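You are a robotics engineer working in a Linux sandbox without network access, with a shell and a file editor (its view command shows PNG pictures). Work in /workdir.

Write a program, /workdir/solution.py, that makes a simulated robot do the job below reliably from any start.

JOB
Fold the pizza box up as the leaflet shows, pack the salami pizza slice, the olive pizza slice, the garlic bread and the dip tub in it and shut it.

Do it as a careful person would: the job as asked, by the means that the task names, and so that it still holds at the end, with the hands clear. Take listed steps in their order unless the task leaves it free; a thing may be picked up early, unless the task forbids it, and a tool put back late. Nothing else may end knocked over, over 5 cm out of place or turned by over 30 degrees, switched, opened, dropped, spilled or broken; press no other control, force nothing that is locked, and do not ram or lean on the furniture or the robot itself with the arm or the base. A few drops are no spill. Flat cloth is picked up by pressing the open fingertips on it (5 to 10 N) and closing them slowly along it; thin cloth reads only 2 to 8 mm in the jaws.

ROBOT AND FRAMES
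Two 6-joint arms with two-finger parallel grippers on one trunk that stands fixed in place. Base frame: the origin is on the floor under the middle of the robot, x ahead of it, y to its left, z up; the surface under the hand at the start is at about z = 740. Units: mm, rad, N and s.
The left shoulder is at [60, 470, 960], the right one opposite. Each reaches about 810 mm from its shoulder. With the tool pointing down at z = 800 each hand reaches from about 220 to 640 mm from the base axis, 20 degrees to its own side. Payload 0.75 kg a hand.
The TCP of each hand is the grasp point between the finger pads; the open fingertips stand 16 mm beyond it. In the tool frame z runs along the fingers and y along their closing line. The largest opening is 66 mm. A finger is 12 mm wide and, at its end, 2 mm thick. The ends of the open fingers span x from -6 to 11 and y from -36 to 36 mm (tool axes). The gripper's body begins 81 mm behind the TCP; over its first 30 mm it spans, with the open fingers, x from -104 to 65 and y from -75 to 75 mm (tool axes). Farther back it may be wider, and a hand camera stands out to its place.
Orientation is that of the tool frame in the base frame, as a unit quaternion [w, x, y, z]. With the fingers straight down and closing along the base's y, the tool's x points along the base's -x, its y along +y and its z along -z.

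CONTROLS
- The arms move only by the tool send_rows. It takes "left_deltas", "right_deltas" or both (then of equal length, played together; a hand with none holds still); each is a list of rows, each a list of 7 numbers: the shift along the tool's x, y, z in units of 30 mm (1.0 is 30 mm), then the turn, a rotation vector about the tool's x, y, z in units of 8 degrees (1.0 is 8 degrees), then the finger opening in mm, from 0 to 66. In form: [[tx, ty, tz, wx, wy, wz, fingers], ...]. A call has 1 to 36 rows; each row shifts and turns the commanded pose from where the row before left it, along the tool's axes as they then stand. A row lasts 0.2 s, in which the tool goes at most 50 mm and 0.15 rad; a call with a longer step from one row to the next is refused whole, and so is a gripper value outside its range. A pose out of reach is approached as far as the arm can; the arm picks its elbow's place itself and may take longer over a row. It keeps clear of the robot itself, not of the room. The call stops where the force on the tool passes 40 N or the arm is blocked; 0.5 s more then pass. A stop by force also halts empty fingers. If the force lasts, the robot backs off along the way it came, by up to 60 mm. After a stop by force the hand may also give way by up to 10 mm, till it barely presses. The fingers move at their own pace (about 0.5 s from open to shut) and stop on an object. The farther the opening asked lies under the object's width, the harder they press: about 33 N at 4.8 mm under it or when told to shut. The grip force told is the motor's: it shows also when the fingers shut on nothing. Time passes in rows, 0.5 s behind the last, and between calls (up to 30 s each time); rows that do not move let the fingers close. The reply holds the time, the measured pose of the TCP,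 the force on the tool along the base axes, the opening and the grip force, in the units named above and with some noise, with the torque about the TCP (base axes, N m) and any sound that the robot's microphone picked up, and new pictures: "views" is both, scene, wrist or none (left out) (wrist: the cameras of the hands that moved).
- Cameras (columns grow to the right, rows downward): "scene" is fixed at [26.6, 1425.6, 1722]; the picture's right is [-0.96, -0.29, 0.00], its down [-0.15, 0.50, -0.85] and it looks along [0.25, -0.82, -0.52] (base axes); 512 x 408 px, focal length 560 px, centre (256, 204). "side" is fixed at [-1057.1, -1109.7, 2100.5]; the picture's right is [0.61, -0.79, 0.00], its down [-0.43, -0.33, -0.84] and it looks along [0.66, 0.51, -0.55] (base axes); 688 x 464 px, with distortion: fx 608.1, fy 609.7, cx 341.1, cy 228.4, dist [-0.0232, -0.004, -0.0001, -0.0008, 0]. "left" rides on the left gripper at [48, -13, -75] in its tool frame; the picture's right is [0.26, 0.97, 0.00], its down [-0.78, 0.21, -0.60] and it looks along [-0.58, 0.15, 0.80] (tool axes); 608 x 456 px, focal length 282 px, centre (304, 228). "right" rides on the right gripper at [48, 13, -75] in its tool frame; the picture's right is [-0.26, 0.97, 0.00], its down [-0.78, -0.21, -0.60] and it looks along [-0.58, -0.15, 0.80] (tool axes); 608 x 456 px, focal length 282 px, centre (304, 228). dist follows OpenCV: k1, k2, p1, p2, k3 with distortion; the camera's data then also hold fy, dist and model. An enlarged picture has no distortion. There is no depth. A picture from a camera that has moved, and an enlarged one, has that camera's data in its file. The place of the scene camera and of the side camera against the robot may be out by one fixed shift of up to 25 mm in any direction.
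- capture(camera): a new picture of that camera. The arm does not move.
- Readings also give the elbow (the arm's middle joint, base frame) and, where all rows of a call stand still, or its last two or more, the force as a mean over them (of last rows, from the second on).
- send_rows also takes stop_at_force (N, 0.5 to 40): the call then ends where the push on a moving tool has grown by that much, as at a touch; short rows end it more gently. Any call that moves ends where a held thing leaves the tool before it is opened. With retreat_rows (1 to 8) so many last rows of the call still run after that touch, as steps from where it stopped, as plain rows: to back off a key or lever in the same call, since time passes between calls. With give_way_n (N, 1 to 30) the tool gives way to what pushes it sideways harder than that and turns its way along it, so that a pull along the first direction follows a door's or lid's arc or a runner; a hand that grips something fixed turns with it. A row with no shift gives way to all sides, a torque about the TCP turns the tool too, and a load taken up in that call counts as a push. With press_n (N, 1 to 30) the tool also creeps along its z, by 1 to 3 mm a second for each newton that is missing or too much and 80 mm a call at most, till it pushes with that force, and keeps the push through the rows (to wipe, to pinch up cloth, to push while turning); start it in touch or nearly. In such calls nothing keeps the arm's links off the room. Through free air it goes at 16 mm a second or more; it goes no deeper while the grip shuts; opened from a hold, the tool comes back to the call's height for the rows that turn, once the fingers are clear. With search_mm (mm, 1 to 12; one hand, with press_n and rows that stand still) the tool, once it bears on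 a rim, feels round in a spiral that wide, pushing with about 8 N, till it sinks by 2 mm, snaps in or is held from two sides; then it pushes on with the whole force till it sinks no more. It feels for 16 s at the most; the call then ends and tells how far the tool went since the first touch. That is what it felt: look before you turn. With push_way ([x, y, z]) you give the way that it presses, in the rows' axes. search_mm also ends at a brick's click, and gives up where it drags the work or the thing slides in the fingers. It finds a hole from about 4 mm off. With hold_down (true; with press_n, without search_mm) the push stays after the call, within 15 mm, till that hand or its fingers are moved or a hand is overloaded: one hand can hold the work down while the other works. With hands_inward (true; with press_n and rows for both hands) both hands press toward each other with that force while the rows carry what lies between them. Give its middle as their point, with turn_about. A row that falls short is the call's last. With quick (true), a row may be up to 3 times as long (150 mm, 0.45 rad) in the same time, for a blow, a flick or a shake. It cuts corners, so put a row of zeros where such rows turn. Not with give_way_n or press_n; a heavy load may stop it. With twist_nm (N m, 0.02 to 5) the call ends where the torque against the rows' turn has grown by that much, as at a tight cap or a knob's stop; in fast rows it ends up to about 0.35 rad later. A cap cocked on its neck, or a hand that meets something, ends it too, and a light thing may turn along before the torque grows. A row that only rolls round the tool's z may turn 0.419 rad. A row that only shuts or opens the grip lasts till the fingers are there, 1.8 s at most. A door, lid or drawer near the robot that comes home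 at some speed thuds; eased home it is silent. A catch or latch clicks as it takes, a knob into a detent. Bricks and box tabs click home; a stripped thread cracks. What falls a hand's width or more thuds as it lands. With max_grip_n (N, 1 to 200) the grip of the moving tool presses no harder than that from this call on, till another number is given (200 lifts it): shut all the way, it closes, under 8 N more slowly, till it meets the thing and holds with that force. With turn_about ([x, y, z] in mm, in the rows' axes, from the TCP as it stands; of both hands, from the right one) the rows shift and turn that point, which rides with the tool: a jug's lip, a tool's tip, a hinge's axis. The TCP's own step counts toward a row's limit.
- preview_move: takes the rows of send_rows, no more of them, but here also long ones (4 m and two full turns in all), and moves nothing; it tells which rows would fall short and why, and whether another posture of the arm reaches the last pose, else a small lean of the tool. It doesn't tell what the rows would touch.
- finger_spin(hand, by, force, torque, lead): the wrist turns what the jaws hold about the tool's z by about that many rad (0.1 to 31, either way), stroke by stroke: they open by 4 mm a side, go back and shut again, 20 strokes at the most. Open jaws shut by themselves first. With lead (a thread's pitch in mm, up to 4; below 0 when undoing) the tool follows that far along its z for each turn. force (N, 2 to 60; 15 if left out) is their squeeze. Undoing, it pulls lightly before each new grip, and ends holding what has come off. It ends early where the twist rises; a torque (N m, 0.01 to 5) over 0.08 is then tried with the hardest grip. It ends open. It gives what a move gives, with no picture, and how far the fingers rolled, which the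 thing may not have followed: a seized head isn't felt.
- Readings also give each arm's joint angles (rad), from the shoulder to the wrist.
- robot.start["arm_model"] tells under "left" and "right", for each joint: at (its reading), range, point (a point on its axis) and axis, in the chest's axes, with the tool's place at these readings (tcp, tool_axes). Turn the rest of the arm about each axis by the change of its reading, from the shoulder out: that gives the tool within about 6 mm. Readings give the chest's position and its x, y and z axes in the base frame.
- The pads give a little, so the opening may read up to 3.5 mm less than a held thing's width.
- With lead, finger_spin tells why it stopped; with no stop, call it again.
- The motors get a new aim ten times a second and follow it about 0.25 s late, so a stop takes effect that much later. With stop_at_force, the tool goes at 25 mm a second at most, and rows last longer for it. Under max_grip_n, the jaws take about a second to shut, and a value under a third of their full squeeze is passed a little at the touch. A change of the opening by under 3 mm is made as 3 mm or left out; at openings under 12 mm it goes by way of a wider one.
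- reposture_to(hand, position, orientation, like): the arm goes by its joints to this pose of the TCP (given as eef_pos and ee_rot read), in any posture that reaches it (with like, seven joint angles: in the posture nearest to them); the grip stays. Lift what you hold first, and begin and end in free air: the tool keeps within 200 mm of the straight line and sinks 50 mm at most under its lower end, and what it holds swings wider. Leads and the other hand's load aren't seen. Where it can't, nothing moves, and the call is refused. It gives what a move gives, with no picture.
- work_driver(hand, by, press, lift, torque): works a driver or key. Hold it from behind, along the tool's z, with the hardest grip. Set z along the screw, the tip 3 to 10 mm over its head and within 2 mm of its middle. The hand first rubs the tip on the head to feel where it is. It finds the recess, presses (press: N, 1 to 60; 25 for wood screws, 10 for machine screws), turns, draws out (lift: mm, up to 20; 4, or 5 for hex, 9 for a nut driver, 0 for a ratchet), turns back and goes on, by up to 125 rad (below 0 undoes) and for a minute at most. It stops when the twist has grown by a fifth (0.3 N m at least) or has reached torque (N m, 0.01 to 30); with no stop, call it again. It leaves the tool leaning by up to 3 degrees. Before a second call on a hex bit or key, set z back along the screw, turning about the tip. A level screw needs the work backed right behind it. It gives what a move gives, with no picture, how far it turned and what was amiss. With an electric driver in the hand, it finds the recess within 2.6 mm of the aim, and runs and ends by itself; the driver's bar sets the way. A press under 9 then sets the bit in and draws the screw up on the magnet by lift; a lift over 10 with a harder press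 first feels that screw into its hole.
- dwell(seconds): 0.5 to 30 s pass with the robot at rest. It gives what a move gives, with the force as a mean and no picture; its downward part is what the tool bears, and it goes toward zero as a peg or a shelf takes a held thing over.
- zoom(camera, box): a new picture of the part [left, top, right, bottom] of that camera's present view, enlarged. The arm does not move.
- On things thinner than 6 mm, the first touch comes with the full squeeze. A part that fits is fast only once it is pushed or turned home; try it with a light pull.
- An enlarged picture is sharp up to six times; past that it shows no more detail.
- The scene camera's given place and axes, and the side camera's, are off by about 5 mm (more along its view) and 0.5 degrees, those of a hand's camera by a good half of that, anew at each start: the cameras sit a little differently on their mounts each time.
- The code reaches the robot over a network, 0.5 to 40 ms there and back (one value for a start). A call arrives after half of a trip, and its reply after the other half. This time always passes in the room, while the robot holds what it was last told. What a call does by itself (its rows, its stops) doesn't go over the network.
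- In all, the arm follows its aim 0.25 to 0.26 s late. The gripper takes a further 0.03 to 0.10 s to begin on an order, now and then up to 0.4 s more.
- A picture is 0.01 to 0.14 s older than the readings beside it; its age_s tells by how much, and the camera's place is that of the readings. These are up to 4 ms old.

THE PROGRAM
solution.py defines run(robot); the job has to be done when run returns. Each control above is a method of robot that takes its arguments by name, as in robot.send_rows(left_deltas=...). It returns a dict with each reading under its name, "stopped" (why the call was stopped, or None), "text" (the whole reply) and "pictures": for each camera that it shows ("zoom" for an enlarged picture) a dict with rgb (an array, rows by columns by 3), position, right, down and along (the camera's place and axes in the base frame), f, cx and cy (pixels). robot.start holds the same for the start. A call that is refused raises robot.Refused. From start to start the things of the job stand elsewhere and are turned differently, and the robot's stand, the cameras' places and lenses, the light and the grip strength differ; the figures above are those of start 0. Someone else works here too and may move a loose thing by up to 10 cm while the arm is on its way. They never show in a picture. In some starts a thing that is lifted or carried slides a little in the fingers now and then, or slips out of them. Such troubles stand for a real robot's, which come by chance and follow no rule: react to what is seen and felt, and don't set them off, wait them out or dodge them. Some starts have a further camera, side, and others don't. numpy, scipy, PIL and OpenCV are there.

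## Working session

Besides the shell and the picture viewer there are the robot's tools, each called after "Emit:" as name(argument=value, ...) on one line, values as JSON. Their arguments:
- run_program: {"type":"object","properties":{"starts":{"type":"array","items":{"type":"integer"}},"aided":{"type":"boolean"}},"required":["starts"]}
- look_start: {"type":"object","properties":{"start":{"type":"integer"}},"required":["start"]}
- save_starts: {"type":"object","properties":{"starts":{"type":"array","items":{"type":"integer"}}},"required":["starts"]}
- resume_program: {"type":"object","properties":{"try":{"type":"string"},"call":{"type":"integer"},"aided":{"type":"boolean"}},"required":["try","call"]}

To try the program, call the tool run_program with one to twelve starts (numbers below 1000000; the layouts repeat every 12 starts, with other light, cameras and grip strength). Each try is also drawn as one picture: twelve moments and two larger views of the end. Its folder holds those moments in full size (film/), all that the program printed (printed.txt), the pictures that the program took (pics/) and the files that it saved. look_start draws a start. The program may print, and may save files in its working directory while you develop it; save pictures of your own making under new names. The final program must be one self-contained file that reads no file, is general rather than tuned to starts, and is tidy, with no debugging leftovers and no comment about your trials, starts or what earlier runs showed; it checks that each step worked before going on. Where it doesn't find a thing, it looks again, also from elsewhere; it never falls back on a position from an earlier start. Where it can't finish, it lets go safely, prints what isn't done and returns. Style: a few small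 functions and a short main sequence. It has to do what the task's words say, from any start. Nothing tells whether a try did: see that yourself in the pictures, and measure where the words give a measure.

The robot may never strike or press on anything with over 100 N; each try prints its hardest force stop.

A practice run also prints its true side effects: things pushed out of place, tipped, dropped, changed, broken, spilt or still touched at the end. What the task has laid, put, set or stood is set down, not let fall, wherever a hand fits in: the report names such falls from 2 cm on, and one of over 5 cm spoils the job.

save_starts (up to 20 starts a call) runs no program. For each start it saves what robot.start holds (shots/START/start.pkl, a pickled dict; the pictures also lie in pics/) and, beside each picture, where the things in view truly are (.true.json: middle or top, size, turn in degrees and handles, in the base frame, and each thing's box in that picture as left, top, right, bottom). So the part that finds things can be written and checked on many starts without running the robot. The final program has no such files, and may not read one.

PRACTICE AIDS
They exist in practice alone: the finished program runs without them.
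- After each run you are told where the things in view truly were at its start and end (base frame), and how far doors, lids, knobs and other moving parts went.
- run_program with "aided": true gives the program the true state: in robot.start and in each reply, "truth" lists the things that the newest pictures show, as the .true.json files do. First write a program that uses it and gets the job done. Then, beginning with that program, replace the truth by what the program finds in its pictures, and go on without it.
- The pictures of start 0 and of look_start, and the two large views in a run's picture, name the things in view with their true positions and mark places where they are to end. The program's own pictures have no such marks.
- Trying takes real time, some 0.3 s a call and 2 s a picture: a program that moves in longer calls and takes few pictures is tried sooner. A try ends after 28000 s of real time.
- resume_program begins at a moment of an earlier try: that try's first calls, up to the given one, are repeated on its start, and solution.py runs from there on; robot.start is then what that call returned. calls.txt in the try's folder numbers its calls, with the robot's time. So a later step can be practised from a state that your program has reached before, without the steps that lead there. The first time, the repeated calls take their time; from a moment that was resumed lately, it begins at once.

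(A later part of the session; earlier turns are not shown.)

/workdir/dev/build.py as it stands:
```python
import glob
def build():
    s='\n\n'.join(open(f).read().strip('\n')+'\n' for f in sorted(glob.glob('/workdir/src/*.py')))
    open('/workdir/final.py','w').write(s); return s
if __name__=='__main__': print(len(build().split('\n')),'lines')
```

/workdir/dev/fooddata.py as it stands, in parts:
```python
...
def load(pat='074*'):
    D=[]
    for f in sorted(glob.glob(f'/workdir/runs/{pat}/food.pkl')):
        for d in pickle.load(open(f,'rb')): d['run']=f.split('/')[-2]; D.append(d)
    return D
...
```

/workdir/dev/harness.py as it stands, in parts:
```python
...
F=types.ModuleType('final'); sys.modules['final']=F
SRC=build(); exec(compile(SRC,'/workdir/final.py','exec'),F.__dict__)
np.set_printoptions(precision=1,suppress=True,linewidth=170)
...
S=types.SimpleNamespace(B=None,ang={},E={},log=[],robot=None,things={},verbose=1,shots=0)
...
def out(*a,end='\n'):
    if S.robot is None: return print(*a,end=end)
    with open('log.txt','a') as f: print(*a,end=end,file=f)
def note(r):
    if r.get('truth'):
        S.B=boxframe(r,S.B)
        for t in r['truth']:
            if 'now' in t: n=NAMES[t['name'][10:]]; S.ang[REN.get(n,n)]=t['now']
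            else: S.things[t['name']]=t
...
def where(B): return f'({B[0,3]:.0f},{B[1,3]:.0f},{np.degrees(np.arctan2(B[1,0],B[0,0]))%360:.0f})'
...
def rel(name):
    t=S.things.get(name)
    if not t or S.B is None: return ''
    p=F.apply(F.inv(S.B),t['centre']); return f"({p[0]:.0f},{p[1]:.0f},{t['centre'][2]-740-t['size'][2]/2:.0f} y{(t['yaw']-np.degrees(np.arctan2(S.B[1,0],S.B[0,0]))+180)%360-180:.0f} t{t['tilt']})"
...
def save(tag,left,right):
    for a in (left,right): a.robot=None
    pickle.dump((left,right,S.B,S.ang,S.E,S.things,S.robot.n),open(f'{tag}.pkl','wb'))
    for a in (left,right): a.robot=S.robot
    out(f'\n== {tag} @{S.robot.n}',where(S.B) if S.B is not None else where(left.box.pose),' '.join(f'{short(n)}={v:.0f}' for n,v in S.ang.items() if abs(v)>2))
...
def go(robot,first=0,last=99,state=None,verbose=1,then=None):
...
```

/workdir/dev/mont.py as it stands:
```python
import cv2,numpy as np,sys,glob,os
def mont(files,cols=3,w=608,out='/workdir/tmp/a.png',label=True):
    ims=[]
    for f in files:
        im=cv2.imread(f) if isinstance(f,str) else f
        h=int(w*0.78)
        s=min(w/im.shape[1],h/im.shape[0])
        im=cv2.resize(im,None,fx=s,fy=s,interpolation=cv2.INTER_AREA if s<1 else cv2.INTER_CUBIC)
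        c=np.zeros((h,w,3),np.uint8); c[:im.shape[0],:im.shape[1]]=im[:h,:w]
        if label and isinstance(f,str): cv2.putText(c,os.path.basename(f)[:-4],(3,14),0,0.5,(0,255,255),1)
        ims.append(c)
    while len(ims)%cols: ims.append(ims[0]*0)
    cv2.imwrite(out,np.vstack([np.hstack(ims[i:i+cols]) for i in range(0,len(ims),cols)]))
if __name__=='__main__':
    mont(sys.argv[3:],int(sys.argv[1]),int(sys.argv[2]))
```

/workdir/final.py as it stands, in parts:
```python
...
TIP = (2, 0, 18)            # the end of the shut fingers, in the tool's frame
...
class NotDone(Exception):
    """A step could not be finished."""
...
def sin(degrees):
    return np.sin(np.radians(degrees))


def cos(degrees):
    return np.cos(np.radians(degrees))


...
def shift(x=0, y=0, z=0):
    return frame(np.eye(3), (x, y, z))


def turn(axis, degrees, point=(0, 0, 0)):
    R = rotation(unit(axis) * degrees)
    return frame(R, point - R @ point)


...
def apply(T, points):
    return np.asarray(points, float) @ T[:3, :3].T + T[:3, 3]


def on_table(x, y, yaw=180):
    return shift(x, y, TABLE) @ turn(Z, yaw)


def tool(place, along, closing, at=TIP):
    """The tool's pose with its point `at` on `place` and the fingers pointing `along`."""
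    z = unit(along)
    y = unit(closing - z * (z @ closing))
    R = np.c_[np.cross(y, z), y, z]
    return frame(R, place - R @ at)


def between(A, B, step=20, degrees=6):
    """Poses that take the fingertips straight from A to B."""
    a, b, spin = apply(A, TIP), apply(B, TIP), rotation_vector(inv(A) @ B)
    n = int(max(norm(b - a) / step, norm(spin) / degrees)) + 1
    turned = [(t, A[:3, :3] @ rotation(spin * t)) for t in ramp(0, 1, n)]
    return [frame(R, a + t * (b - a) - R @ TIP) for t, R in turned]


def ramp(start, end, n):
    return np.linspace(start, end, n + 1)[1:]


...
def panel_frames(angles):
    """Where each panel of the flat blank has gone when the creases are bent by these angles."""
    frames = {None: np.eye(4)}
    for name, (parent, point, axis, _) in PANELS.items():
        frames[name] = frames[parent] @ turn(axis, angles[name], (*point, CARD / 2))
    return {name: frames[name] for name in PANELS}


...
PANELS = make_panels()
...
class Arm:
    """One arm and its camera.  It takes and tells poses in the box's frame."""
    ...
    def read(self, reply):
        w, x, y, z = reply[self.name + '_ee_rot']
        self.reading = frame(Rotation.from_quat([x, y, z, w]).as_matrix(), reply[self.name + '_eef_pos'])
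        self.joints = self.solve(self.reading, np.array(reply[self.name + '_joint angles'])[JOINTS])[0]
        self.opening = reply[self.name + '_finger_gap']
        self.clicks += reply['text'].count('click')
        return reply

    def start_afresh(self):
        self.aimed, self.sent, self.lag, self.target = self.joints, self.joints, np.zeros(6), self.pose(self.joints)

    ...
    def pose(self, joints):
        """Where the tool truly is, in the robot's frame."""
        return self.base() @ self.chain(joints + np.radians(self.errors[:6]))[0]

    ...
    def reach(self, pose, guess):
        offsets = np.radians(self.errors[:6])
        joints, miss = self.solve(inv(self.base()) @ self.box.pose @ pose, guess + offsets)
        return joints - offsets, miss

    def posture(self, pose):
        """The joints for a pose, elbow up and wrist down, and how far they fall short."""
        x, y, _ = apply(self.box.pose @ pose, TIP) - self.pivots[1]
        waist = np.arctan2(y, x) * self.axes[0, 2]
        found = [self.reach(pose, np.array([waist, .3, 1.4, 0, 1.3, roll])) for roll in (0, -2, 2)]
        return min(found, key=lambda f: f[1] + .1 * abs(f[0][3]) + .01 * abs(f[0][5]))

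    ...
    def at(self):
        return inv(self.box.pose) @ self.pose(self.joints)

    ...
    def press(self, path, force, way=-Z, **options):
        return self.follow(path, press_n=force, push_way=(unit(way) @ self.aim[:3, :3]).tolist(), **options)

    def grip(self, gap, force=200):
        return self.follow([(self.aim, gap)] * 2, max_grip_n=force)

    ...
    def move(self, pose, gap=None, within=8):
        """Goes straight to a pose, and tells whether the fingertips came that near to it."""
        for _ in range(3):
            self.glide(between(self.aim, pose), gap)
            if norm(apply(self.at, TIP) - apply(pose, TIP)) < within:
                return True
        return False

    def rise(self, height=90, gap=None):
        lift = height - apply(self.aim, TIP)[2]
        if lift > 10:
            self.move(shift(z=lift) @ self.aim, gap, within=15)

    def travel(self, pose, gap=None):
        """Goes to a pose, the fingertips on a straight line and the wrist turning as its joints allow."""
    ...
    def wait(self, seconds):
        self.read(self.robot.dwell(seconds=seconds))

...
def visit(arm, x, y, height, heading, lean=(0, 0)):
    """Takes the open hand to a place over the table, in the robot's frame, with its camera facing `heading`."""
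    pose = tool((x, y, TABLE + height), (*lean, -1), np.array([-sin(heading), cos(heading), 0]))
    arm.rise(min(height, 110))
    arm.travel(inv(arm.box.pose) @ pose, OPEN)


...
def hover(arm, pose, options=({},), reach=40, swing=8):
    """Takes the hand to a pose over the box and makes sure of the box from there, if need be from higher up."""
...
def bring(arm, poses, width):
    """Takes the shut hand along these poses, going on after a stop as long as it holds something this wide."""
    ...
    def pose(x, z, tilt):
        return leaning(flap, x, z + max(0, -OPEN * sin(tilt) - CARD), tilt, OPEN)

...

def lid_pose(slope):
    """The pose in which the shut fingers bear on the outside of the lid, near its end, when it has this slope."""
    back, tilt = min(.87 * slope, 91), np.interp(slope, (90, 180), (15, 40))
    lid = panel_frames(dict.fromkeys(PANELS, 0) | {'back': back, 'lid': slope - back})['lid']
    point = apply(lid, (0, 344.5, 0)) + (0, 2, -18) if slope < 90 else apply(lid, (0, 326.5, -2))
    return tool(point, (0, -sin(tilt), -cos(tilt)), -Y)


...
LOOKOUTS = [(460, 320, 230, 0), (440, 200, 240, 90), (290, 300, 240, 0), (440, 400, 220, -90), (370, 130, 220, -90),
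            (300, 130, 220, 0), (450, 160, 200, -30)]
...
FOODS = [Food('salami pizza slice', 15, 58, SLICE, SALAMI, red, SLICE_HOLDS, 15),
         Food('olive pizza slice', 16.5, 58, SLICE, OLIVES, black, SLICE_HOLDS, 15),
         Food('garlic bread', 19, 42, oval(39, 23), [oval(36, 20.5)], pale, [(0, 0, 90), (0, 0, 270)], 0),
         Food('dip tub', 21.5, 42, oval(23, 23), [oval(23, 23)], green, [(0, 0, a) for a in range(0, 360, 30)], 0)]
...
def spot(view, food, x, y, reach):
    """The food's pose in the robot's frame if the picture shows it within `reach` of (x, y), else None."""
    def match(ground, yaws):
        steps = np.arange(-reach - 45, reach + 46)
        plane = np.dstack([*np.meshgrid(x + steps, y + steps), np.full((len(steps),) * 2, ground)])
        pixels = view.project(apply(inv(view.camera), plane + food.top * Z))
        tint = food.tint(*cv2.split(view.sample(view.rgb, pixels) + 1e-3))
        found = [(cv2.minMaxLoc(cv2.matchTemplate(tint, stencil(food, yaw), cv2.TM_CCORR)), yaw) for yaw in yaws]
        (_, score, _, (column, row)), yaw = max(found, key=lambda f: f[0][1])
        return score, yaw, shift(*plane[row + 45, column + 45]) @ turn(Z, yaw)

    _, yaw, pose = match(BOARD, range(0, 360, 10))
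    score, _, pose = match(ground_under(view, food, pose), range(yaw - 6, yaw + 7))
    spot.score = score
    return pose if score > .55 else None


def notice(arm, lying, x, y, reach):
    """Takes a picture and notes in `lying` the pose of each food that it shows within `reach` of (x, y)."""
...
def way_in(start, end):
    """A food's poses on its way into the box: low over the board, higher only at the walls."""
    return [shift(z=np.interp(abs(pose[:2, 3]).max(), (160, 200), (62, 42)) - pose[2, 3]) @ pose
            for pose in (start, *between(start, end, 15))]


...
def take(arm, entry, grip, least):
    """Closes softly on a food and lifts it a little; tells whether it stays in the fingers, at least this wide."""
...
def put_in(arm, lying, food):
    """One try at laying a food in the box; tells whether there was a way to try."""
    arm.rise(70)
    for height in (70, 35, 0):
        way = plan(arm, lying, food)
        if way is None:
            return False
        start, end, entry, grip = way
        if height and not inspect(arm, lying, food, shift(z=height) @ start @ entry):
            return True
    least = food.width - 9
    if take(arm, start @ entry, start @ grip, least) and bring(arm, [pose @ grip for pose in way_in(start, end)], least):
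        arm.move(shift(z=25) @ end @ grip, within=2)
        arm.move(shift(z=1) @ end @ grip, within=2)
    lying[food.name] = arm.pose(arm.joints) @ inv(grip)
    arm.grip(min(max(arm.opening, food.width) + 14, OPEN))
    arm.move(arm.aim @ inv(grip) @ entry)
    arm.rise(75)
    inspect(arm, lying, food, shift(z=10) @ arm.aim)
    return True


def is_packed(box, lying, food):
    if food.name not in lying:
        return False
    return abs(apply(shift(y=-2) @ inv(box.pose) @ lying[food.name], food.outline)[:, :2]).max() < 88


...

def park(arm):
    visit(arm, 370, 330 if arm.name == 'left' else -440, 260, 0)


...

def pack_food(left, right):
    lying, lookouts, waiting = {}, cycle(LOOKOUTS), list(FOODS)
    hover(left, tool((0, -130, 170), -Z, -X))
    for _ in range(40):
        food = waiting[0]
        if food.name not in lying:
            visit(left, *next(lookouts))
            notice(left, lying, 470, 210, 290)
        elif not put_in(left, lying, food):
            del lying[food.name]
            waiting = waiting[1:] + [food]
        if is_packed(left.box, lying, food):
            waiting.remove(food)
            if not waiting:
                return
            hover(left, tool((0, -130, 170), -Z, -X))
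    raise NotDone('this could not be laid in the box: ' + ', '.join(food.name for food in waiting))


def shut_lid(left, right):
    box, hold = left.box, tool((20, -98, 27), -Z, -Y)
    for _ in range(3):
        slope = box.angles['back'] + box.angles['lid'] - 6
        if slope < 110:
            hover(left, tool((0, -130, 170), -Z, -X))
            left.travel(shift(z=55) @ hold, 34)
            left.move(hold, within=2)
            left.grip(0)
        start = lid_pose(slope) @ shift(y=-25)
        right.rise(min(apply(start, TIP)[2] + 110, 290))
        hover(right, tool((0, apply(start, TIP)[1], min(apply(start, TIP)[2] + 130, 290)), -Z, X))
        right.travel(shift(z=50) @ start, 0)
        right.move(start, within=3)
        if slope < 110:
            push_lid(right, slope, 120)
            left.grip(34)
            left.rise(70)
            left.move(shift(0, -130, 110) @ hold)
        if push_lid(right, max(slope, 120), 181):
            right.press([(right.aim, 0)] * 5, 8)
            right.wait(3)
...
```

```bash
cd /workdir; cp final.py tmp/final_086.py; python3 - <<'E'
import re
p='src/f_fold.py'; s=open(p).read()
a=s.index('def lid_pose(slope):')
s=s[:a]+'''def lid_angles(slope):
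    back = min(.87 * slope, 91)
    return {'back': back, 'lid': slope - back}


def lid_pose(slope):
    """The pose in which the shut fingers bear on the outside of the lid, near its end, when it has this slope."""
    lid, tilt = panel_frames(dict.fromkeys(PANELS, 0) | lid_angles(slope))['lid'], np.interp(slope, (90, 180), (15, 40))
    point = apply(lid, (0, 344.5, 0)) + (0, 2, -18) if slope < 90 else apply(lid, (0, 326.5, -2))
    return tool(point, (0, -sin(tilt), -cos(tilt)), -Y)


def get_behind_lid(arm, slope):
    start = lid_pose(slope) @ shift(y=-25)
    _, y, z = apply(start, TIP)
    arm.rise(min(z + 110, 290))
    hover(arm, tool((0, y, min(z + 130, 290)), -Z, X))
    arm.travel(shift(z=50) @ start, 0)
    arm.move(start, within=3)


def push_lid(arm, start, end):
    return bring(arm, [lid_pose(slope) for slope in ramp(start, end, int(abs(end - start) / 3) + 1)], 0)


def swing_lid(left, right, slope):
    """Pushes the open lid past upright while the other hand holds the box; gives the slope that it is left at."""
    hold = tool((20, -98, 27), -Z, -Y)
    left.travel(shift(z=55) @ hold, 34)
    left.move(hold, within=2)
    left.grip(0)
    get_behind_lid(right, slope)
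    push_lid(right, slope, 120)
    left.grip(44)
    left.move(turn(X, 20, apply(left.aim, TIP)) @ left.aim)     # upright, the rising hand would catch the flap
    return 120


def tuck_lid(left, right, slope):
    """Lowers the lid while the other hand pushes its flap in behind the front wall; gives the slope that it is left at."""
    ready = tool((0, -116, 66), (0, 1.7, -1), -X)
    left.travel(shift(0, -30, 30) @ ready, 0)
    left.move(ready, within=2)
    get_behind_lid(right, slope)
    push_lid(right, slope, 162)
    left.move(shift(y=30) @ left.aim, within=2)
    push_lid(right, 162, 171)
    return 171
'''
open(p,'w').write(s)

p='src/h_steps.py'; s=open(p).read()
a=s.index('def pack_food('); b=s.index('STEPS = ')
s=s[:a]+'''def pack_food(left, right):
    lying, lookouts, order = {}, cycle(LOOKOUTS), list(FOODS)
    hover(left, OVER_FRONT)
    for _ in range(40):
        waiting = [food for food in order if not is_packed(left.box, lying, food)]
        if not waiting:
            return
        food = waiting[0]
        if food.name not in lying:
            visit(left, *next(lookouts))
            notice(left, lying, 470, 210, 290)
        elif put_in(left, lying, food):
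            hover(left, OVER_FRONT)
            notice(left, lying, *left.box.pose[:2, 3], 150)
        else:
            del lying[food.name]
            order.sort(key=lambda other: other is food)
    raise NotDone('this could not be laid in the box: ' + ', '.join(food.name for food in waiting))


def shut_lid(left, right):
    angles = left.box.angles
    for _ in range(4):
        slope = angles['back'] + angles['lid'] - 6
        hover(left, OVER_FRONT)
        slope = (swing_lid if slope < 110 else tuck_lid)(left, right, slope)
        left.move(left.aim @ shift(z=-50))
        left.move(shift(0, -110, 60) @ left.aim)
        if push_lid(right, slope, 181):
            right.press([(right.aim, 0)] * 5, 8)
            right.wait(3)
        right.rise(230)
        park(left)
        right.wait(10)
        hover(right, tool((90, 40, 220), -Z, -Y), [lid_angles(slope) for slope in (60, 100, 130, 160, 180)])
        if angles['back'] + angles['lid'] > 175:
            park(right)
            return
    raise NotDone('the lid does not stay shut')


'''+s[b:]
s=s.replace('''def park(arm):''','''OVER_FRONT = tool((0, -130, 170), -Z, -X)      # from here the left hand sees into the box


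def park(arm):''')
open(p,'w').write(s)

p='src/g_food.py'; s=open(p).read()
s=s.replace("    spot.score = score\n","")
s=s.replace("(160, 200), (62, 42))","(160, 205), (76, 42))")
s=s.replace('''    least = food.width - 9
    if take(arm, start @ entry, start @ grip, least) and bring(arm, [pose @ grip for pose in way_in(start, end)], least):
''','''    least, path = food.width - 9, [pose @ grip for pose in way_in(start, end)]
    if take(arm, start @ entry, start @ grip, least) and bring(arm, path, least):
''')
open(p,'w').write(s)
p='dev/harness.py'; s=open(p).read()
s=s.replace("SRC=build(); exec(compile(SRC,","SRC=build(); exec(compile(SRC.replace('    return pose if score >','    spot.score = score; return pose if score >'),")
open(p,'w').write(s)
E
cat > tmp/t.py <<'E'
import sys; sys.path.insert(0,'/workdir/dev')
from harness import *
st=pickle.load(open('/workdir/shots/0/start.pkl','rb'))
R=types.SimpleNamespace(start=st)
for x,y in ((325,20),(345,40),(365,55),(365,15)):
    box=F.SimpleNamespace(pose=F.on_table(x,y),angles={}); a=F.Arm(R,'left',box)
    hold=F.tool((20,-98,27),-F.Z,-F.Y); lean=F.turn(F.X,20,(20,-98,27))@hold
    ready=F.tool((0,-116,66),(0,1.7,-1),-F.X)
    for name,P in (('over',[F.OVER_FRONT]),('hold',[hold,lean,lean@F.shift(z=-50),F.shift(0,-110,60)@lean@F.shift(z=-50)]),('ready',[F.shift(0,-30,30)@ready,ready,F.shift(y=30)@ready,ready@F.shift(z=-50),F.shift(0,-80,60)@ready@F.shift(z=-50)])):
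        q,m=a.posture(P[0]); o=[]
        for T in P: q,m=a.reach(T,q); o.append(f'{q.round(1)}{m:.0f}')
        print(x,y,name,*o)
print(a.limits.round(2))
E
python3 tmp/t.py
```

```text
325 20 over [ 0.9  0.3  1.7 -0.   1.2 -0.7]0
325 20 hold [1.  0.5 1.8 0.  0.8 1. ]0 [0.8 0.4 2.  0.5 0.5 0.4]0 [0.8 0.3 2.  0.4 0.6 0.5]0 [ 0.5 -0.   2.3  0.4  0.8  0.3]0
325 20 ready [ 0.4  0.4  2.3  1.7  0.9 -2.6]0 [ 0.5  0.5  2.3  1.8  0.9 -2.7]0 [ 0.6  0.5  2.2  1.9  0.9 -2.7]0 [ 0.4  0.4  2.4  1.7  0.9 -2.7]0 [ 0.1  0.1  2.4  1.3  1.1 -2.5]0
345 40 over [ 0.8  0.3  1.7 -0.   1.2 -0.8]0
345 40 hold [0.9 0.5 1.8 0.  0.8 0.9]0 [0.8 0.4 2.  0.5 0.5 0.3]0 [0.7 0.3 2.  0.5 0.6 0.4]0 [ 0.5 -0.   2.2  0.4  0.8  0.2]0
345 40 ready [ 0.3  0.4  2.3  1.6  1.  -2.6]0 [ 0.4  0.5  2.2  1.7  0.9 -2.7]0 [ 0.5  0.5  2.2  1.8  0.9 -2.7]0 [ 0.3  0.4  2.3  1.6  1.  -2.6]0 [ 0.   0.2  2.3  1.2  1.1 -2.4]0
365 55 over [ 0.8  0.3  1.7 -0.   1.2 -0.8]0
365 55 hold [0.8 0.5 1.8 0.  0.8 0.8]0 [0.7 0.5 2.  0.6 0.5 0.2]0 [0.7 0.3 2.  0.5 0.6 0.3]0 [0.4 0.  2.2 0.4 0.8 0.1]0
365 55 ready [ 0.3  0.4  2.2  1.5  1.  -2.6]0 [ 0.4  0.5  2.2  1.6  0.9 -2.6]0 [ 0.4  0.5  2.1  1.7  0.9 -2.6]0 [ 0.2  0.4  2.3  1.5  1.  -2.6]0 [-0.   0.2  2.3  1.2  1.2 -2.4]0
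365 15 over [ 0.8  0.4  1.5 -0.   1.3 -0.8]0
365 15 hold [0.9 0.6 1.6 0.  0.9 0.9]0 [0.8 0.5 1.9 0.5 0.5 0.4]0 [0.7 0.4 1.9 0.4 0.7 0.4]0 [0.5 0.1 2.1 0.4 0.8 0.2]0
365 15 ready [ 0.4  0.4  2.2  1.6  0.9 -2.5]0 [ 0.5  0.5  2.1  1.7  0.9 -2.6]0 [ 0.5  0.6  2.1  1.8  0.9 -2.6]0 [ 0.3  0.4  2.2  1.6  0.9 -2.6]0 [ 0.1  0.2  2.3  1.3  1.1 -2.4]0
[[-3.  -1.8  0.  -3.  -1.8 -3. ]
 [ 3.   1.2  3.1  3.   2.2  3. ]]
```

```bash
cd /workdir; cat > solution.py <<'E'
import sys; sys.path.insert(0,'/workdir/dev')
from harness import *
import cv2
def snap(tag,cam='scene',box=(150,100,450,340)):
    r=S.robot._r.zoom(camera=cam,box=list(box)); cv2.imwrite(f'z_{tag}.png',r['pictures']['zoom']['rgb'][...,::-1]); note(r)
def spy():
    f0=F.Arm.follow
    def f(arm,path,**k):
        ok=f0(arm,path,**k)
        snap(S.robot.n); out(f'\n{S.robot.n}',arm.name,F.apply(arm.at,F.TIP),where(S.B),*(f'{S.ang[n]:.0f}' for n in ('back','lid','lid flap','wall top')),end=' ')
        return ok
    F.Arm.follow=f
def run(robot):
    t=robot.start['t']
    if t>2050:
        def then(left,right):
            for a in (left,right): a.read(robot.start); a.start_afresh(); a.gap=66
            F.hover(right, F.tool((90, 40, 220), -F.Z, -F.Y), [F.lid_angles(slope) for slope in (60, 100, 130, 160, 180)])
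            spy(); F.shut_lid(left,right); save('s7',left,right)
        go(robot,8,8,'086_start23/s6.pkl',verbose=2,then=then)
    elif t>2000:
        spy(); go(robot,7,7,'086_start23/s6.pkl',verbose=2)
    else:
        go(robot,6,7,'086_start18/s5.pkl',verbose=2)
E
```

```text
(no output)
```

Emit:
resume_program(try="086_start23", call=1328, aided=true)

```text
start 23: the program ran to its end; ended at 2156 s after 53 calls; force stops 0; side effects: none; picture: runs/089_start23/film.png
truly, at the start (base frame, mm): pizza box middle [463.0, -104.0, 741.0], turned 176.0 degrees; salami pizza slice middle [687.0, 292.0, 762.0], turned -165.0 degrees; pizza box inside top [463.0, -106.0, 743.0], turned 176.0 degrees; olive pizza slice middle [599.0, 254.0, 762.0], turned 10.0 degrees; garlic bread middle [508.0, 243.0, 761.0], turned 108.0 degrees; dip tub middle [431.0, 227.0, 763.0], turned 102.0 degrees; pizza box right side middle [342.0, -97.0, 741.0], turned to 0.0 degrees (shut 90.0, open 0.0); pizza box right front ear middle [350.0, 30.0, 741.0], turned to -0.0 degrees (shut 90.0, open 0.0); pizza box front wall middle [470.0, 21.0, 741.0], turned to -0.0 degrees (shut 90.0, open 0.0); pizza box wall top middle [472.0, 49.0, 741.0], turned to 0.0 degrees (shut 90.0, open 0.0); pizza box right back ear middle [335.0, -222.0, 741.0], turned to 0.0 degrees (shut 90.0, open 0.0); pizza box inner wall middle [474.0, 75.0, 741.0], turned to 0.0 degrees (shut 90.0, open 0.0); pizza box back wall middle [455.0, -230.0, 741.0], turned to -0.0 degrees (shut 90.0, open 0.0); pizza box left side middle [583.0, -112.0, 741.0], turned to 0.0 degrees (shut 90.0, open 0.0); pizza box left front ear middle [591.0, 16.0, 741.0], turned to -0.0 degrees (shut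 90.0, open 0.0); pizza box left back ear middle [575.0, -237.0, 741.0], turned to 0.0 degrees (shut 90.0, open 0.0)
truly, at the end (base frame, mm): pizza box middle [359.0, 44.0, 741.0], turned -180.0 degrees; salami pizza slice middle [309.0, 93.0, 753.0], turned -134.0 degrees; pizza box inside top [359.0, 42.0, 743.0], turned -180.0 degrees; olive pizza slice middle [392.0, 92.0, 753.0], turned -134.0 degrees; garlic bread middle [322.0, 1.0, 752.0], turned -136.0 degrees; dip tub middle [400.0, -2.0, 754.0], turned 166.0 degrees; pizza box wall top middle [358.0, 142.0, 789.0], turned to 92.8 degrees (shut 90.0, open 0.0); pizza box front wall middle [358.0, 146.0, 766.0], turned to 89.4 degrees (shut 90.0, open 0.0); pizza box inner wall middle [358.0, 139.0, 766.0], turned to 86.4 degrees (shut 90.0, open 0.0); pizza box lid flap middle [358.0, 130.0, 763.0], turned to 100.0 degrees (shut 90.0, open 0.0); pizza board middle [567.0, 258.0, 746.0], turned 102.0 degrees; pizza box lid middle [359.0, 38.0, 786.0], turned to 93.1 degrees (shut 90.0, open 0.0); pizza box left side middle [456.0, 45.0, 766.0], turned to 89.5 degrees (shut 90.0, open 0.0); pizza box left lid wing middle [452.0, 41.0, 767.0], turned to 87.8 degrees (shut 90.0, open 0.0); pizza box right side middle [262.0, 43.0, 766.0], turned to 89.5 degrees (shut 90.0, open 0.0); pizza box right lid wing middle [266.0, 40.0, 767.0], turned to 87.8 degrees (shut 90.0, open 0.0)
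truly, parts that move: pizza box right side turns from 90 (shut) to 0 (open) degrees: 0 at the start, 0 to 89.5 on the way, 89.5 at the end; pizza box right front ear turns from 90 (shut) to 0 (open) degrees: -0 at the start, -0 to 89.6 on the way, 89.6 at the end; pizza box front wall turns from 90 (shut) to 0 (open) degrees: -0 at the start, -0 to 89.6 on the way, 89.4 at the end; pizza box wall top turns from 90 (shut) to 0 (open) degrees: 0 at the start, 0 to 92.8 on the way, 92.8 at the end; pizza box right back ear turns from 90 (shut) to 0 (open) degrees: 0 at the start, 0 to 89.5 on the way, 89.5 at the end; pizza box inner wall turns from 90 (shut) to 0 (open) degrees: 0 at the start, 0 to 99.2 on the way, 86.4 at the end; pizza box back wall turns from 90 (shut) to 0 (open) degrees: -0 at the start, -0 to 90.6 on the way, 89 at the end; pizza box left side turns from 90 (shut) to 0 (open) degrees: 0 at the start, 0 to 89.5 on the way, 89.5 at the end
DONE
125s
```

Emit:
resume_program(try="086_start18", call=1168, aided=true)

```text
start 18: the program ran to its end; ended at 2124 s after 141 calls; force stops 0; side effects: none; picture: runs/090_start18/film.png
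truly, at the start (base frame, mm): pizza box middle [447.0, -327.0, 741.0], turned -173.0 degrees; salami pizza slice middle [643.0, 251.0, 762.0], turned 166.0 degrees; pizza box inside top [448.0, -328.0, 743.0], turned -173.0 degrees; olive pizza slice middle [548.0, 261.0, 762.0], turned -19.0 degrees; garlic bread middle [463.0, 297.0, 761.0], turned 79.0 degrees; dip tub middle [388.0, 320.0, 763.0], turned 73.0 degrees; pizza board middle [523.0, 278.0, 746.0], turned 73.0 degrees; pizza box inner wall middle [424.0, -148.0, 741.0], turned to 0.0 degrees (shut 90.0, open 0.0); pizza box right front ear middle [311.0, -216.0, 741.0], turned to -0.0 degrees (shut 90.0, open 0.0); pizza box wall top middle [428.0, -175.0, 741.0], turned to -0.0 degrees (shut 90.0, open 0.0); pizza box front wall middle [431.0, -202.0, 741.0], turned to -0.0 degrees (shut 90.0, open 0.0); pizza box left front ear middle [550.0, -185.0, 741.0], turned to -0.0 degrees (shut 90.0, open 0.0); pizza box right side middle [328.0, -342.0, 741.0], turned to 0.0 degrees (shut 90.0, open 0.0); pizza box left side middle [567.0, -311.0, 741.0], turned to 0.0 degrees (shut 90.0, open 0.0)
truly, at the end (base frame, mm): pizza box middle [334.0, 45.0, 741.0], turned 180.0 degrees; salami pizza slice middle [289.0, 99.0, 753.0], turned -121.0 degrees; pizza box inside top [334.0, 43.0, 743.0], turned 180.0 degrees; olive pizza slice middle [369.0, 96.0, 753.0], turned -135.0 degrees; garlic bread middle [294.0, 2.0, 752.0], turned -135.0 degrees; dip tub middle [374.0, 4.0, 754.0], turned 138.0 degrees; pizza box wall top middle [334.0, 144.0, 790.0], turned to 81.0 degrees (shut 90.0, open 0.0); pizza board middle [523.0, 278.0, 746.0], turned 73.0 degrees; pizza box front wall middle [334.0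, 147.0, 766.0], turned to 89.5 degrees (shut 90.0, open 0.0); pizza box inner wall middle [334.0, 140.0, 767.0], turned to 98.1 degrees (shut 90.0, open 0.0); pizza box lid flap middle [334.0, 132.0, 763.0], turned to 101.0 degrees (shut 90.0, open 0.0); pizza box lid middle [334.0, 40.0, 786.0], turned to 92.1 degrees (shut 90.0, open 0.0); pizza box left side middle [431.0, 45.0, 766.0], turned to 89.4 degrees (shut 90.0, open 0.0); pizza box left lid wing middle [427.0, 43.0, 767.0], turned to 87.8 degrees (shut 90.0, open 0.0); pizza box right lid wing middle [242.0, 43.0, 767.0], turned to 87.8 degrees (shut 90.0, open 0.0); pizza box right side middle [238.0, 45.0, 766.0], turned to 89.6 degrees (shut 90.0, open 0.0)
truly, parts that move: pizza box inner wall turns from 90 (shut) to 0 (open) degrees: 0 at the start, 0 to 99.2 on the way, 98.1 at the end; pizza box right front ear turns from 90 (shut) to 0 (open) degrees: -0 at the start, -0 to 89.6 on the way, 89.6 at the end; pizza box wall top turns from 90 (shut) to 0 (open) degrees: -0 at the start, -0 to 81.3 on the way, 81 at the end; pizza box front wall turns from 90 (shut) to 0 (open) degrees: -0 at the start, -0 to 89.6 on the way, 89.5 at the end; pizza box left front ear turns from 90 (shut) to 0 (open) degrees: -0 at the start, -0 to 89.6 on the way, 89.6 at the end; pizza box right side turns from 90 (shut) to 0 (open) degrees: 0 at the start, 0 to 89.7 on the way, 89.6 at the end; pizza box left side turns from 90 (shut) to 0 (open) degrees: 0 at the start, 0 to 89.4 on the way, 89.4 at the end; pizza box lid flap turns from 90 (shut) to 0 (open) degrees: 101.2 at the start, 101 to 101.6 on the way, 101 at the end
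DONE
369s
```

```bash
cd /workdir; cat runs/089_start23/log.txt | cut -c1-200; cat runs/090_start18/log.txt | cut -c1-420; python3 dev/mont.py 6 266 $(ls runs/089_start23/z_*.png | tail -n 18)
```

```text
[bac=84/82 lid=60/62 e0,1,-0 h132-0] 
1309 left [  -3.1 -131.9  172.5] (358,39,180) 82 62 87 93 [e-1,-1,-1 h287-8] 
1311 left [   2.9 -144.2   97.4] (358,39,180) 82 62 87 93 
1312 left [  -1.9 -116.2   67.6] (358,39,180) 82 62 87 93 
1313 left [  -0.7 -115.5   65.2] (358,39,180) 82 62 87 93 
1314 right [ 90.7  58.9 273.8] (358,39,180) 82 62 87 93 
1315 right [ 16.6  27.7 255.1] (358,39,180) 82 62 87 93 [e1,-0,-0 h51-0] 
1317 right [  2.6  -5.1 213.7] (358,39,180) 82 62 87 93 
1318 right [ -1.8  -7.9 167.2] (358,39,180) 82 62 87 93 
1319 right [ -1.6  -6.1 157.4] (358,39,180) 82 62 87 93 
1320 right [  0.8 -66.  107.6] (358,39,180) 86 76 87 93 bring True g0 86+76 (358,39,180) 
1321 left [ -0.3 -76.8  61.7] (358,39,180) 86 77 95 93 
1322 left [ -0.6 -76.   61.9] (358,39,180) 86 76 96 93 
1323 left [  0.8 -77.   62.4] (357,40,180) 86 76 96 93 
1324 right [ -0.5 -73.4  82. ] (359,44,180) 86 84 131 93 bring True g0 86+84 (359,44,180) 
1325 left [   2.4 -116.8   92.7] (359,43,180) 87 84 101 93 
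1326 left [  -0.5 -228.5  151.9] (359,43,180) 87 85 101 93 
1327 right [ -0.5 -76.4  50.6] (359,43,180) 90 90 101 93 bring True g0 90+90 (359,43,180) 
1328 right [ -1.4 -77.3  45.4] (359,44,180) 91 92 101 93 
1330 right [ -0.8 -74.5 204.3] (359,44,180) 89 93 100 93 
1331 right [  0.  -75.2 231.7] (359,44,180) 89 93 100 93 
1332 left [ -22.2 -286.3  259.6] (359,44,180) 89 93 100 93 
1334 right [ 87.2  41.9 221.1] (359,44,180) 89 93 100 93 [bac=91/89 lid=89/93 e-0,2,-1 h147-2] 
1336 right [ -2.9 486.2 256.2] (359,44,180) 89 93 100 93 
== s7 @1336 (359,44,180) ns=90 nfe=90 fro=89 wt=93 nbe=90 iw=86 bac=89 fs=90 ffe=90 fbe=90 nw=88 lid=93 fw=88 lf=100
[e-0,-2,-1 h187-0] [85+12 -311,-215 (-308,-219,12 y-14 t0)] [88+12 -311,-216 (-308,-219,12 y-14 t0)] 
sal@1189 l-48 p-18 r0 to(45,-52 y60) True g60/2 [86+2 44,-55 (46,-53,3 y59 t0)] [e-0,-2,-1 h228-0] [84+12 -215,-230 (-213,-229,12 y161 t0)] [85+12 -216,-230 (-213,-229,12 y161 t0)] 
oli@1216 l48 p0 r0 to(-30,-48 y45) True g60/1 [83+2 -35,-50 (-35,-50,3 y46 t0)] [e-0,-2,-1 h226-0] [92+12 -128,-264 (-128,-265,12 y-101 t0)] [92+12 -128,-264 (-128,-265,12 y-101 t0)] 
gar@1245 l-90 p0 r0 to(40,42 y45) True g44/6 MISS@1249 0,-2,-3 f11,-21,-6 [95+2 40,43 (41,42,3 y46 t0)] [e0,-2,-1 h219-0] [78+12 -54,-287 (-53,-288,12 y-107 t0)] [79+12 -54,-287 (-54,-288,12 y-107 t0)] 
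dip@1274 l0 p0 r0 to(-40,42 y-45) True g43/3 [74+2 -41,41 (-39,41,3 y-42 t0)] [e0,-2,-1 h227-0] 
== s6 @1285 (335,32,180) iw=98 nfe=90 wt=81 fro=90 ffe=90 ns=90 fs=89 nbe=86 bac=31 fbe=85 lf=101 fw=84 nw=86
[e-1,-2,-1 h221-0] [e-1,-3,-1 h151-0] bring True g0 31+31 (336,31,180) bring True g0 90+90 (334,45,180) [bac=93/90 lid=89/92 e0,1,-0 h144-0] 
== s7 @1309 (334,45,180) iw=98 nfe=90 wt=81 fro=90 ffe=90 ns=90 fs=89 nbe=90 bac=90 fbe=90 lid=92 lf=101 fw=88 nw=88
```

View /workdir/tmp/a.png

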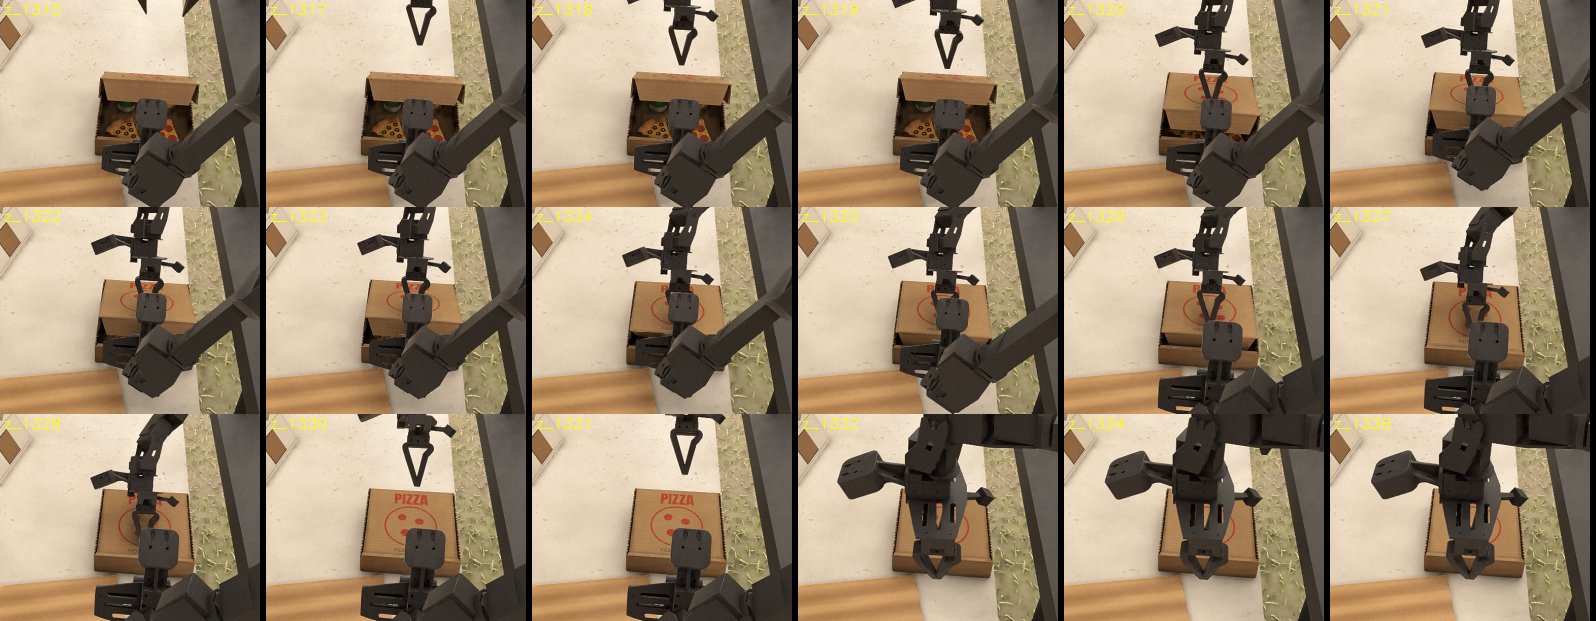

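```bash
cd /workdir
cat runs/054*/printed.txt | cut -c1-220 | head -30; grep -n 'press' runs/054*/solution.py | head; ls -la --time-style=full-iso runs/087_start23/{solution.py,log.txt} runs/088_start18/{solution.py,log.txt} runs/089_start23/{solution.py,log.txt} runs/090_start18/{solution.py,log.txt}
```

```text
   !! hands 17
   !! hands 18
press [ -1 -97  50] g 65 F 23 front=91 top=80 inner=100 [393 -74] 180 
free [  0 -99  95] g 66 F 8 front=90 top=80 inner=99 [393 -75] 180 
carried [100  21  81] g 40 F 7 ns=89 nbe=86 nfe=90 front=90 fs=89 fbe=85 top=80 inner=99 ffe=90 [385  19] 180 
== saved a at call 464
   >> ['stopped in row 4 (right hand): the force on the tool passed its limit at 49 N (the readings are from after the stop); the commanded pose is now the measured one']
   37 0/35/0
near wing [131 260  72] g 66 F 10 nw=0 [401  23] 182 
   >> ['stopped in row 4 (right hand): the force on the tool passed its limit at 47 N (the readings are from after the stop); the commanded pose is now the measured one']
   39 0/36/0
   >> ['stopped in row 2 (right hand): the force on the tool passed its limit at 40 N (the readings are from after the stop); the commanded pose is now the measured one']
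near wing [140 266  78] g 66 F 14 nw=1 [426  32] 184 
   56 12/46/10 1/35/0
near wing [122 263  73] g 66 F 14 nw=1 [444  36] 184 
   60 15/49/10 30/46/9 12/29/0
near wing [125 262  74] g 66 F 16 nw=12 [463  39] 185 
   60 26/59/10 44/54/8 20/27/0
   >> ['stopped in row 2 (right hand): the force on the tool passed its limit at 40 N (the readings are from after the stop); the commanded pose is now the measured one']
near wing [131 266  83] g 66 F 17 nw=17 [482  49] 187 
   !! out of reach right 16.5 [ 432.7 -218.5  765.3]
   >> ['right hand out of reach, approached as far as the arm can: row 6 (row 6: joint 2 at its end (1 is at the shoulder); short by 0.0 mm and 0.017 rad)']
   61 31/59/10 50/52/8 53/35/10 63/35/8
near wing [128 264  39] g 66 F 19 nw=33 [500  48] 186 
   >> ['right hand out of reach, approached as far as the arm can: row 4 (row 4: joint 2 at its end (1 is at the shoulder); short by 0.0 mm and 0.017 rad)']
   14 91/9/9 108/7/9 120/2/10 124/3/10
   >> ['stopped in row 2 (right hand): the force on the tool passed its limit at 48 N (the readings are from after the stop); the commanded pose is now the measured one']
near wing [103 266  84] g 66 F 23 nw=72 [504  52] 186 
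  turned [ 83 264 145] g 2 F 6 nw=87 [540  83] 188 TILT29
  top [ 83 264 150] g 2 F 18 nw=85 [538  82] 189 TILT30
7:    s.go('left',T(75),66); s.look(); s.go('left',T(56),tol=2); s.play('left',[(T(50),66)]*5,press_n=12); s.rep('press','left',FR); s.rise('left'); s.rep('free','left',FR)
-rw-r--r-- 1 agent agent 1767 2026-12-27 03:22:55.145066399 +0000 runs/087_start23/log.txt
-rw-r--r-- 1 agent agent 1458 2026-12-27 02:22:12.968811963 +0000 runs/087_start23/solution.py
-rw-r--r-- 1 agent agent 1008 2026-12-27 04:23:01.967918821 +0000 runs/088_start18/log.txt
-rw-r--r-- 1 agent agent 1458 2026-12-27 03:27:51.878721955 +0000 runs/088_start18/solution.py
-rw-r--r-- 1 agent agent 1660 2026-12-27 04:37:14.997234907 +0000 runs/089_start23/log.txt
-rw-r--r-- 1 agent agent 1096 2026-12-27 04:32:59.869643355 +0000 runs/089_start23/solution.py
-rw-r--r-- 1 agent agent 1137 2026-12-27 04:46:27.570233899 +0000 runs/090_start18/log.txt
-rw-r--r-- 1 agent agent 1096 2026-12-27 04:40:13.023449263 +0000 runs/090_start18/solution.py
```

```bash
cd /workdir; cat > solution.py <<'E'
import sys; sys.path.insert(0,'/workdir/dev')
from harness import *
import cv2
DROP={'sal':[128],'oli':[108],'gar':[126,92],'dip':[112]}
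def run(robot):
    b0=F.bring
    def b(arm,poses,w):
        d=DROP.get(S.food[:3]) if w and len(poses)>6 else None
        if not d: return b0(arm,poses,w)
        at=d.pop(0); fine=[p for a,c in zip(poses,poses[1:]) for p in F.between(a,c,3)]
        stop=next(p for p in fine if abs(F.apply(p,F.TIP)[:2]).max()<at)
        b0(arm,[p for p in poses if abs(F.apply(p,F.TIP)[:2]).max()>at]+[stop],w)
        arm.grip(66); arm.wait(1); out(f'DROP{at}',rel(S.food),end=' '); return False
    F.bring=b
    def first(left,right):
        F.hover(left,F.OVER_FRONT)
        for force in (12,20,26):
            P=F.tool((0,-95.5,50),-F.Z,-F.Y)
            left.travel(F.shift(z=35)@P,0); left.move(F.shift(z=6)@P,within=1.5)
            for f in (6,force): left.press([(P,0)]*4,f)
            left.wait(3); a=S.ang['wall top']; left.rise(100); left.wait(3); out('press',force,a,S.ang['wall top'],S.ang['inner wall'],where(S.B))
        F.pack_food(left,right); save('s6',left,right)
    go(robot,8,8,'086_start18/s5.pkl',verbose=2,then=first)
E
```

```text
(no output)
```

Emit:
resume_program(try="086_start18", call=1168, aided=true)

```text
start 18: the program ran to its end; ended at 2209 s after 134 calls; force stops 0; side effects: salami pizza was dropped, not set down; salami pizza slice was let fall 6 cm into its place; picture: runs/091_start18/film.png
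truly, at the start (base frame, mm): pizza box middle [447.0, -327.0, 741.0], turned -173.0 degrees; salami pizza slice middle [643.0, 251.0, 762.0], turned 166.0 degrees; pizza box inside top [448.0, -328.0, 743.0], turned -173.0 degrees; olive pizza slice middle [548.0, 261.0, 762.0], turned -19.0 degrees; garlic bread middle [463.0, 297.0, 761.0], turned 79.0 degrees; dip tub middle [388.0, 320.0, 763.0], turned 73.0 degrees; pizza board middle [523.0, 278.0, 746.0], turned 73.0 degrees; pizza box inner wall middle [424.0, -148.0, 741.0], turned to 0.0 degrees (shut 90.0, open 0.0); pizza box right front ear middle [311.0, -216.0, 741.0], turned to -0.0 degrees (shut 90.0, open 0.0); pizza box wall top middle [428.0, -175.0, 741.0], turned to -0.0 degrees (shut 90.0, open 0.0); pizza box front wall middle [431.0, -202.0, 741.0], turned to -0.0 degrees (shut 90.0, open 0.0); pizza box left front ear middle [550.0, -185.0, 741.0], turned to -0.0 degrees (shut 90.0, open 0.0); pizza box right side middle [328.0, -342.0, 741.0], turned to 0.0 degrees (shut 90.0, open 0.0); pizza box left side middle [567.0, -311.0, 741.0], turned to 0.0 degrees (shut 90.0, open 0.0)
truly, at the end (base frame, mm): pizza box middle [332.0, 49.0, 741.0], turned -179.0 degrees; salami pizza slice middle [444.0, 179.0, 762.0], turned -176.0 degrees; pizza box inside top [332.0, 48.0, 743.0], turned -179.0 degrees; olive pizza slice middle [548.0, 261.0, 762.0], turned -19.0 degrees; garlic bread middle [463.0, 297.0, 761.0], turned 79.0 degrees; dip tub middle [388.0, 320.0, 763.0], turned 73.0 degrees; pizza box lid flap middle [339.0, -251.0, 872.0], turned to 101.1 degrees (shut 90.0, open 0.0); pizza board middle [523.0, 278.0, 746.0], turned 73.0 degrees; pizza box lid middle [338.0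, -179.0, 811.0], turned to -2.2 degrees (shut 90.0, open 0.0); pizza box left lid wing middle [431.0, -171.0, 829.0], turned to 83.9 degrees (shut 90.0, open 0.0); pizza box wall top middle [330.0, 148.0, 790.0], turned to 80.9 degrees (shut 90.0, open 0.0); pizza box right lid wing middle [244.0, -175.0, 829.0], turned to 85.7 degrees (shut 90.0, open 0.0); pizza box front wall middle [330.0, 151.0, 766.0], turned to 89.5 degrees (shut 90.0, open 0.0); pizza box inner wall middle [330.0, 144.0, 767.0], turned to 98.1 degrees (shut 90.0, open 0.0); pizza box left side middle [429.0, 52.0, 766.0], turned to 88.7 degrees (shut 90.0, open 0.0); pizza box back wall middle [335.0, -73.0, 754.0], turned to 30.3 degrees (shut 90.0, open 0.0)
truly, parts that move: pizza box inner wall turns from 90 (shut) to 0 (open) degrees: 0 at the start, 0 to 98.3 on the way, 98.1 at the end; pizza box right front ear turns from 90 (shut) to 0 (open) degrees: -0 at the start, -0 to 89.6 on the way, 89.6 at the end; pizza box wall top turns from 90 (shut) to 0 (open) degrees: -0 at the start, -0 to 80.9 on the way, 80.9 at the end; pizza box front wall turns from 90 (shut) to 0 (open) degrees: -0 at the start, -0 to 89.5 on the way, 89.5 at the end; pizza box left front ear turns from 90 (shut) to 0 (open) degrees: -0 at the start, -0 to 89.6 on the way, 89.6 at the end; pizza box right side turns from 90 (shut) to 0 (open) degrees: 0 at the start, 0 to 89.7 on the way, 89.6 at the end; pizza box left side turns from 90 (shut) to 0 (open) degrees: 0 at the start, 0 to 88.7 on the way, 88.7 at the end; pizza box lid flap turns from 90 (shut) to 0 (open) degrees: 101.2 at the start, 101.1 to 101.2 on the way, 101.1 at the end
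NOT DONE 1302 this could not be laid in the box: salami pizza slice, olive pizza slice, garlic bread, dip tub
550s
```

```bash
cd /workdir; cat runs/091_start18/log.txt | cut -c1-520
```

```text
[e0,-2,-1 h194-0] press 12 80.7 80.7 98.3 (334,36,181)
press 20 80.7 80.7 98.3 (334,37,181)
press 26 80.9 80.9 98.1 (332,49,181)
[e-1,-1,-1 h221-1] [86+12 -318,-193 (-315,-195,12 y-15 t0)] [87+12 -319,-193 (-315,-195,12 y-15 t0)] 
sal@1216 l-48 p-18 r0 to(45,-52 y60) True g58/3 DROP128 (-115,-127,12 y3 t58) [0+0 none (-115,-127,12 y3 t58)] [e-0,-1,-1 h215-3] 
NOT DONE: this could not be laid in the box: salami pizza slice, olive pizza slice, garlic bread, dip tub

== fail @1302 (332,49,181) iw=98 nfe=90 wt=81 fro=90 ffe=90 ns=90 fs=89 nbe=85 bac=30 fbe=85 lid=-2 lf=101 fw=84 nw=86
```

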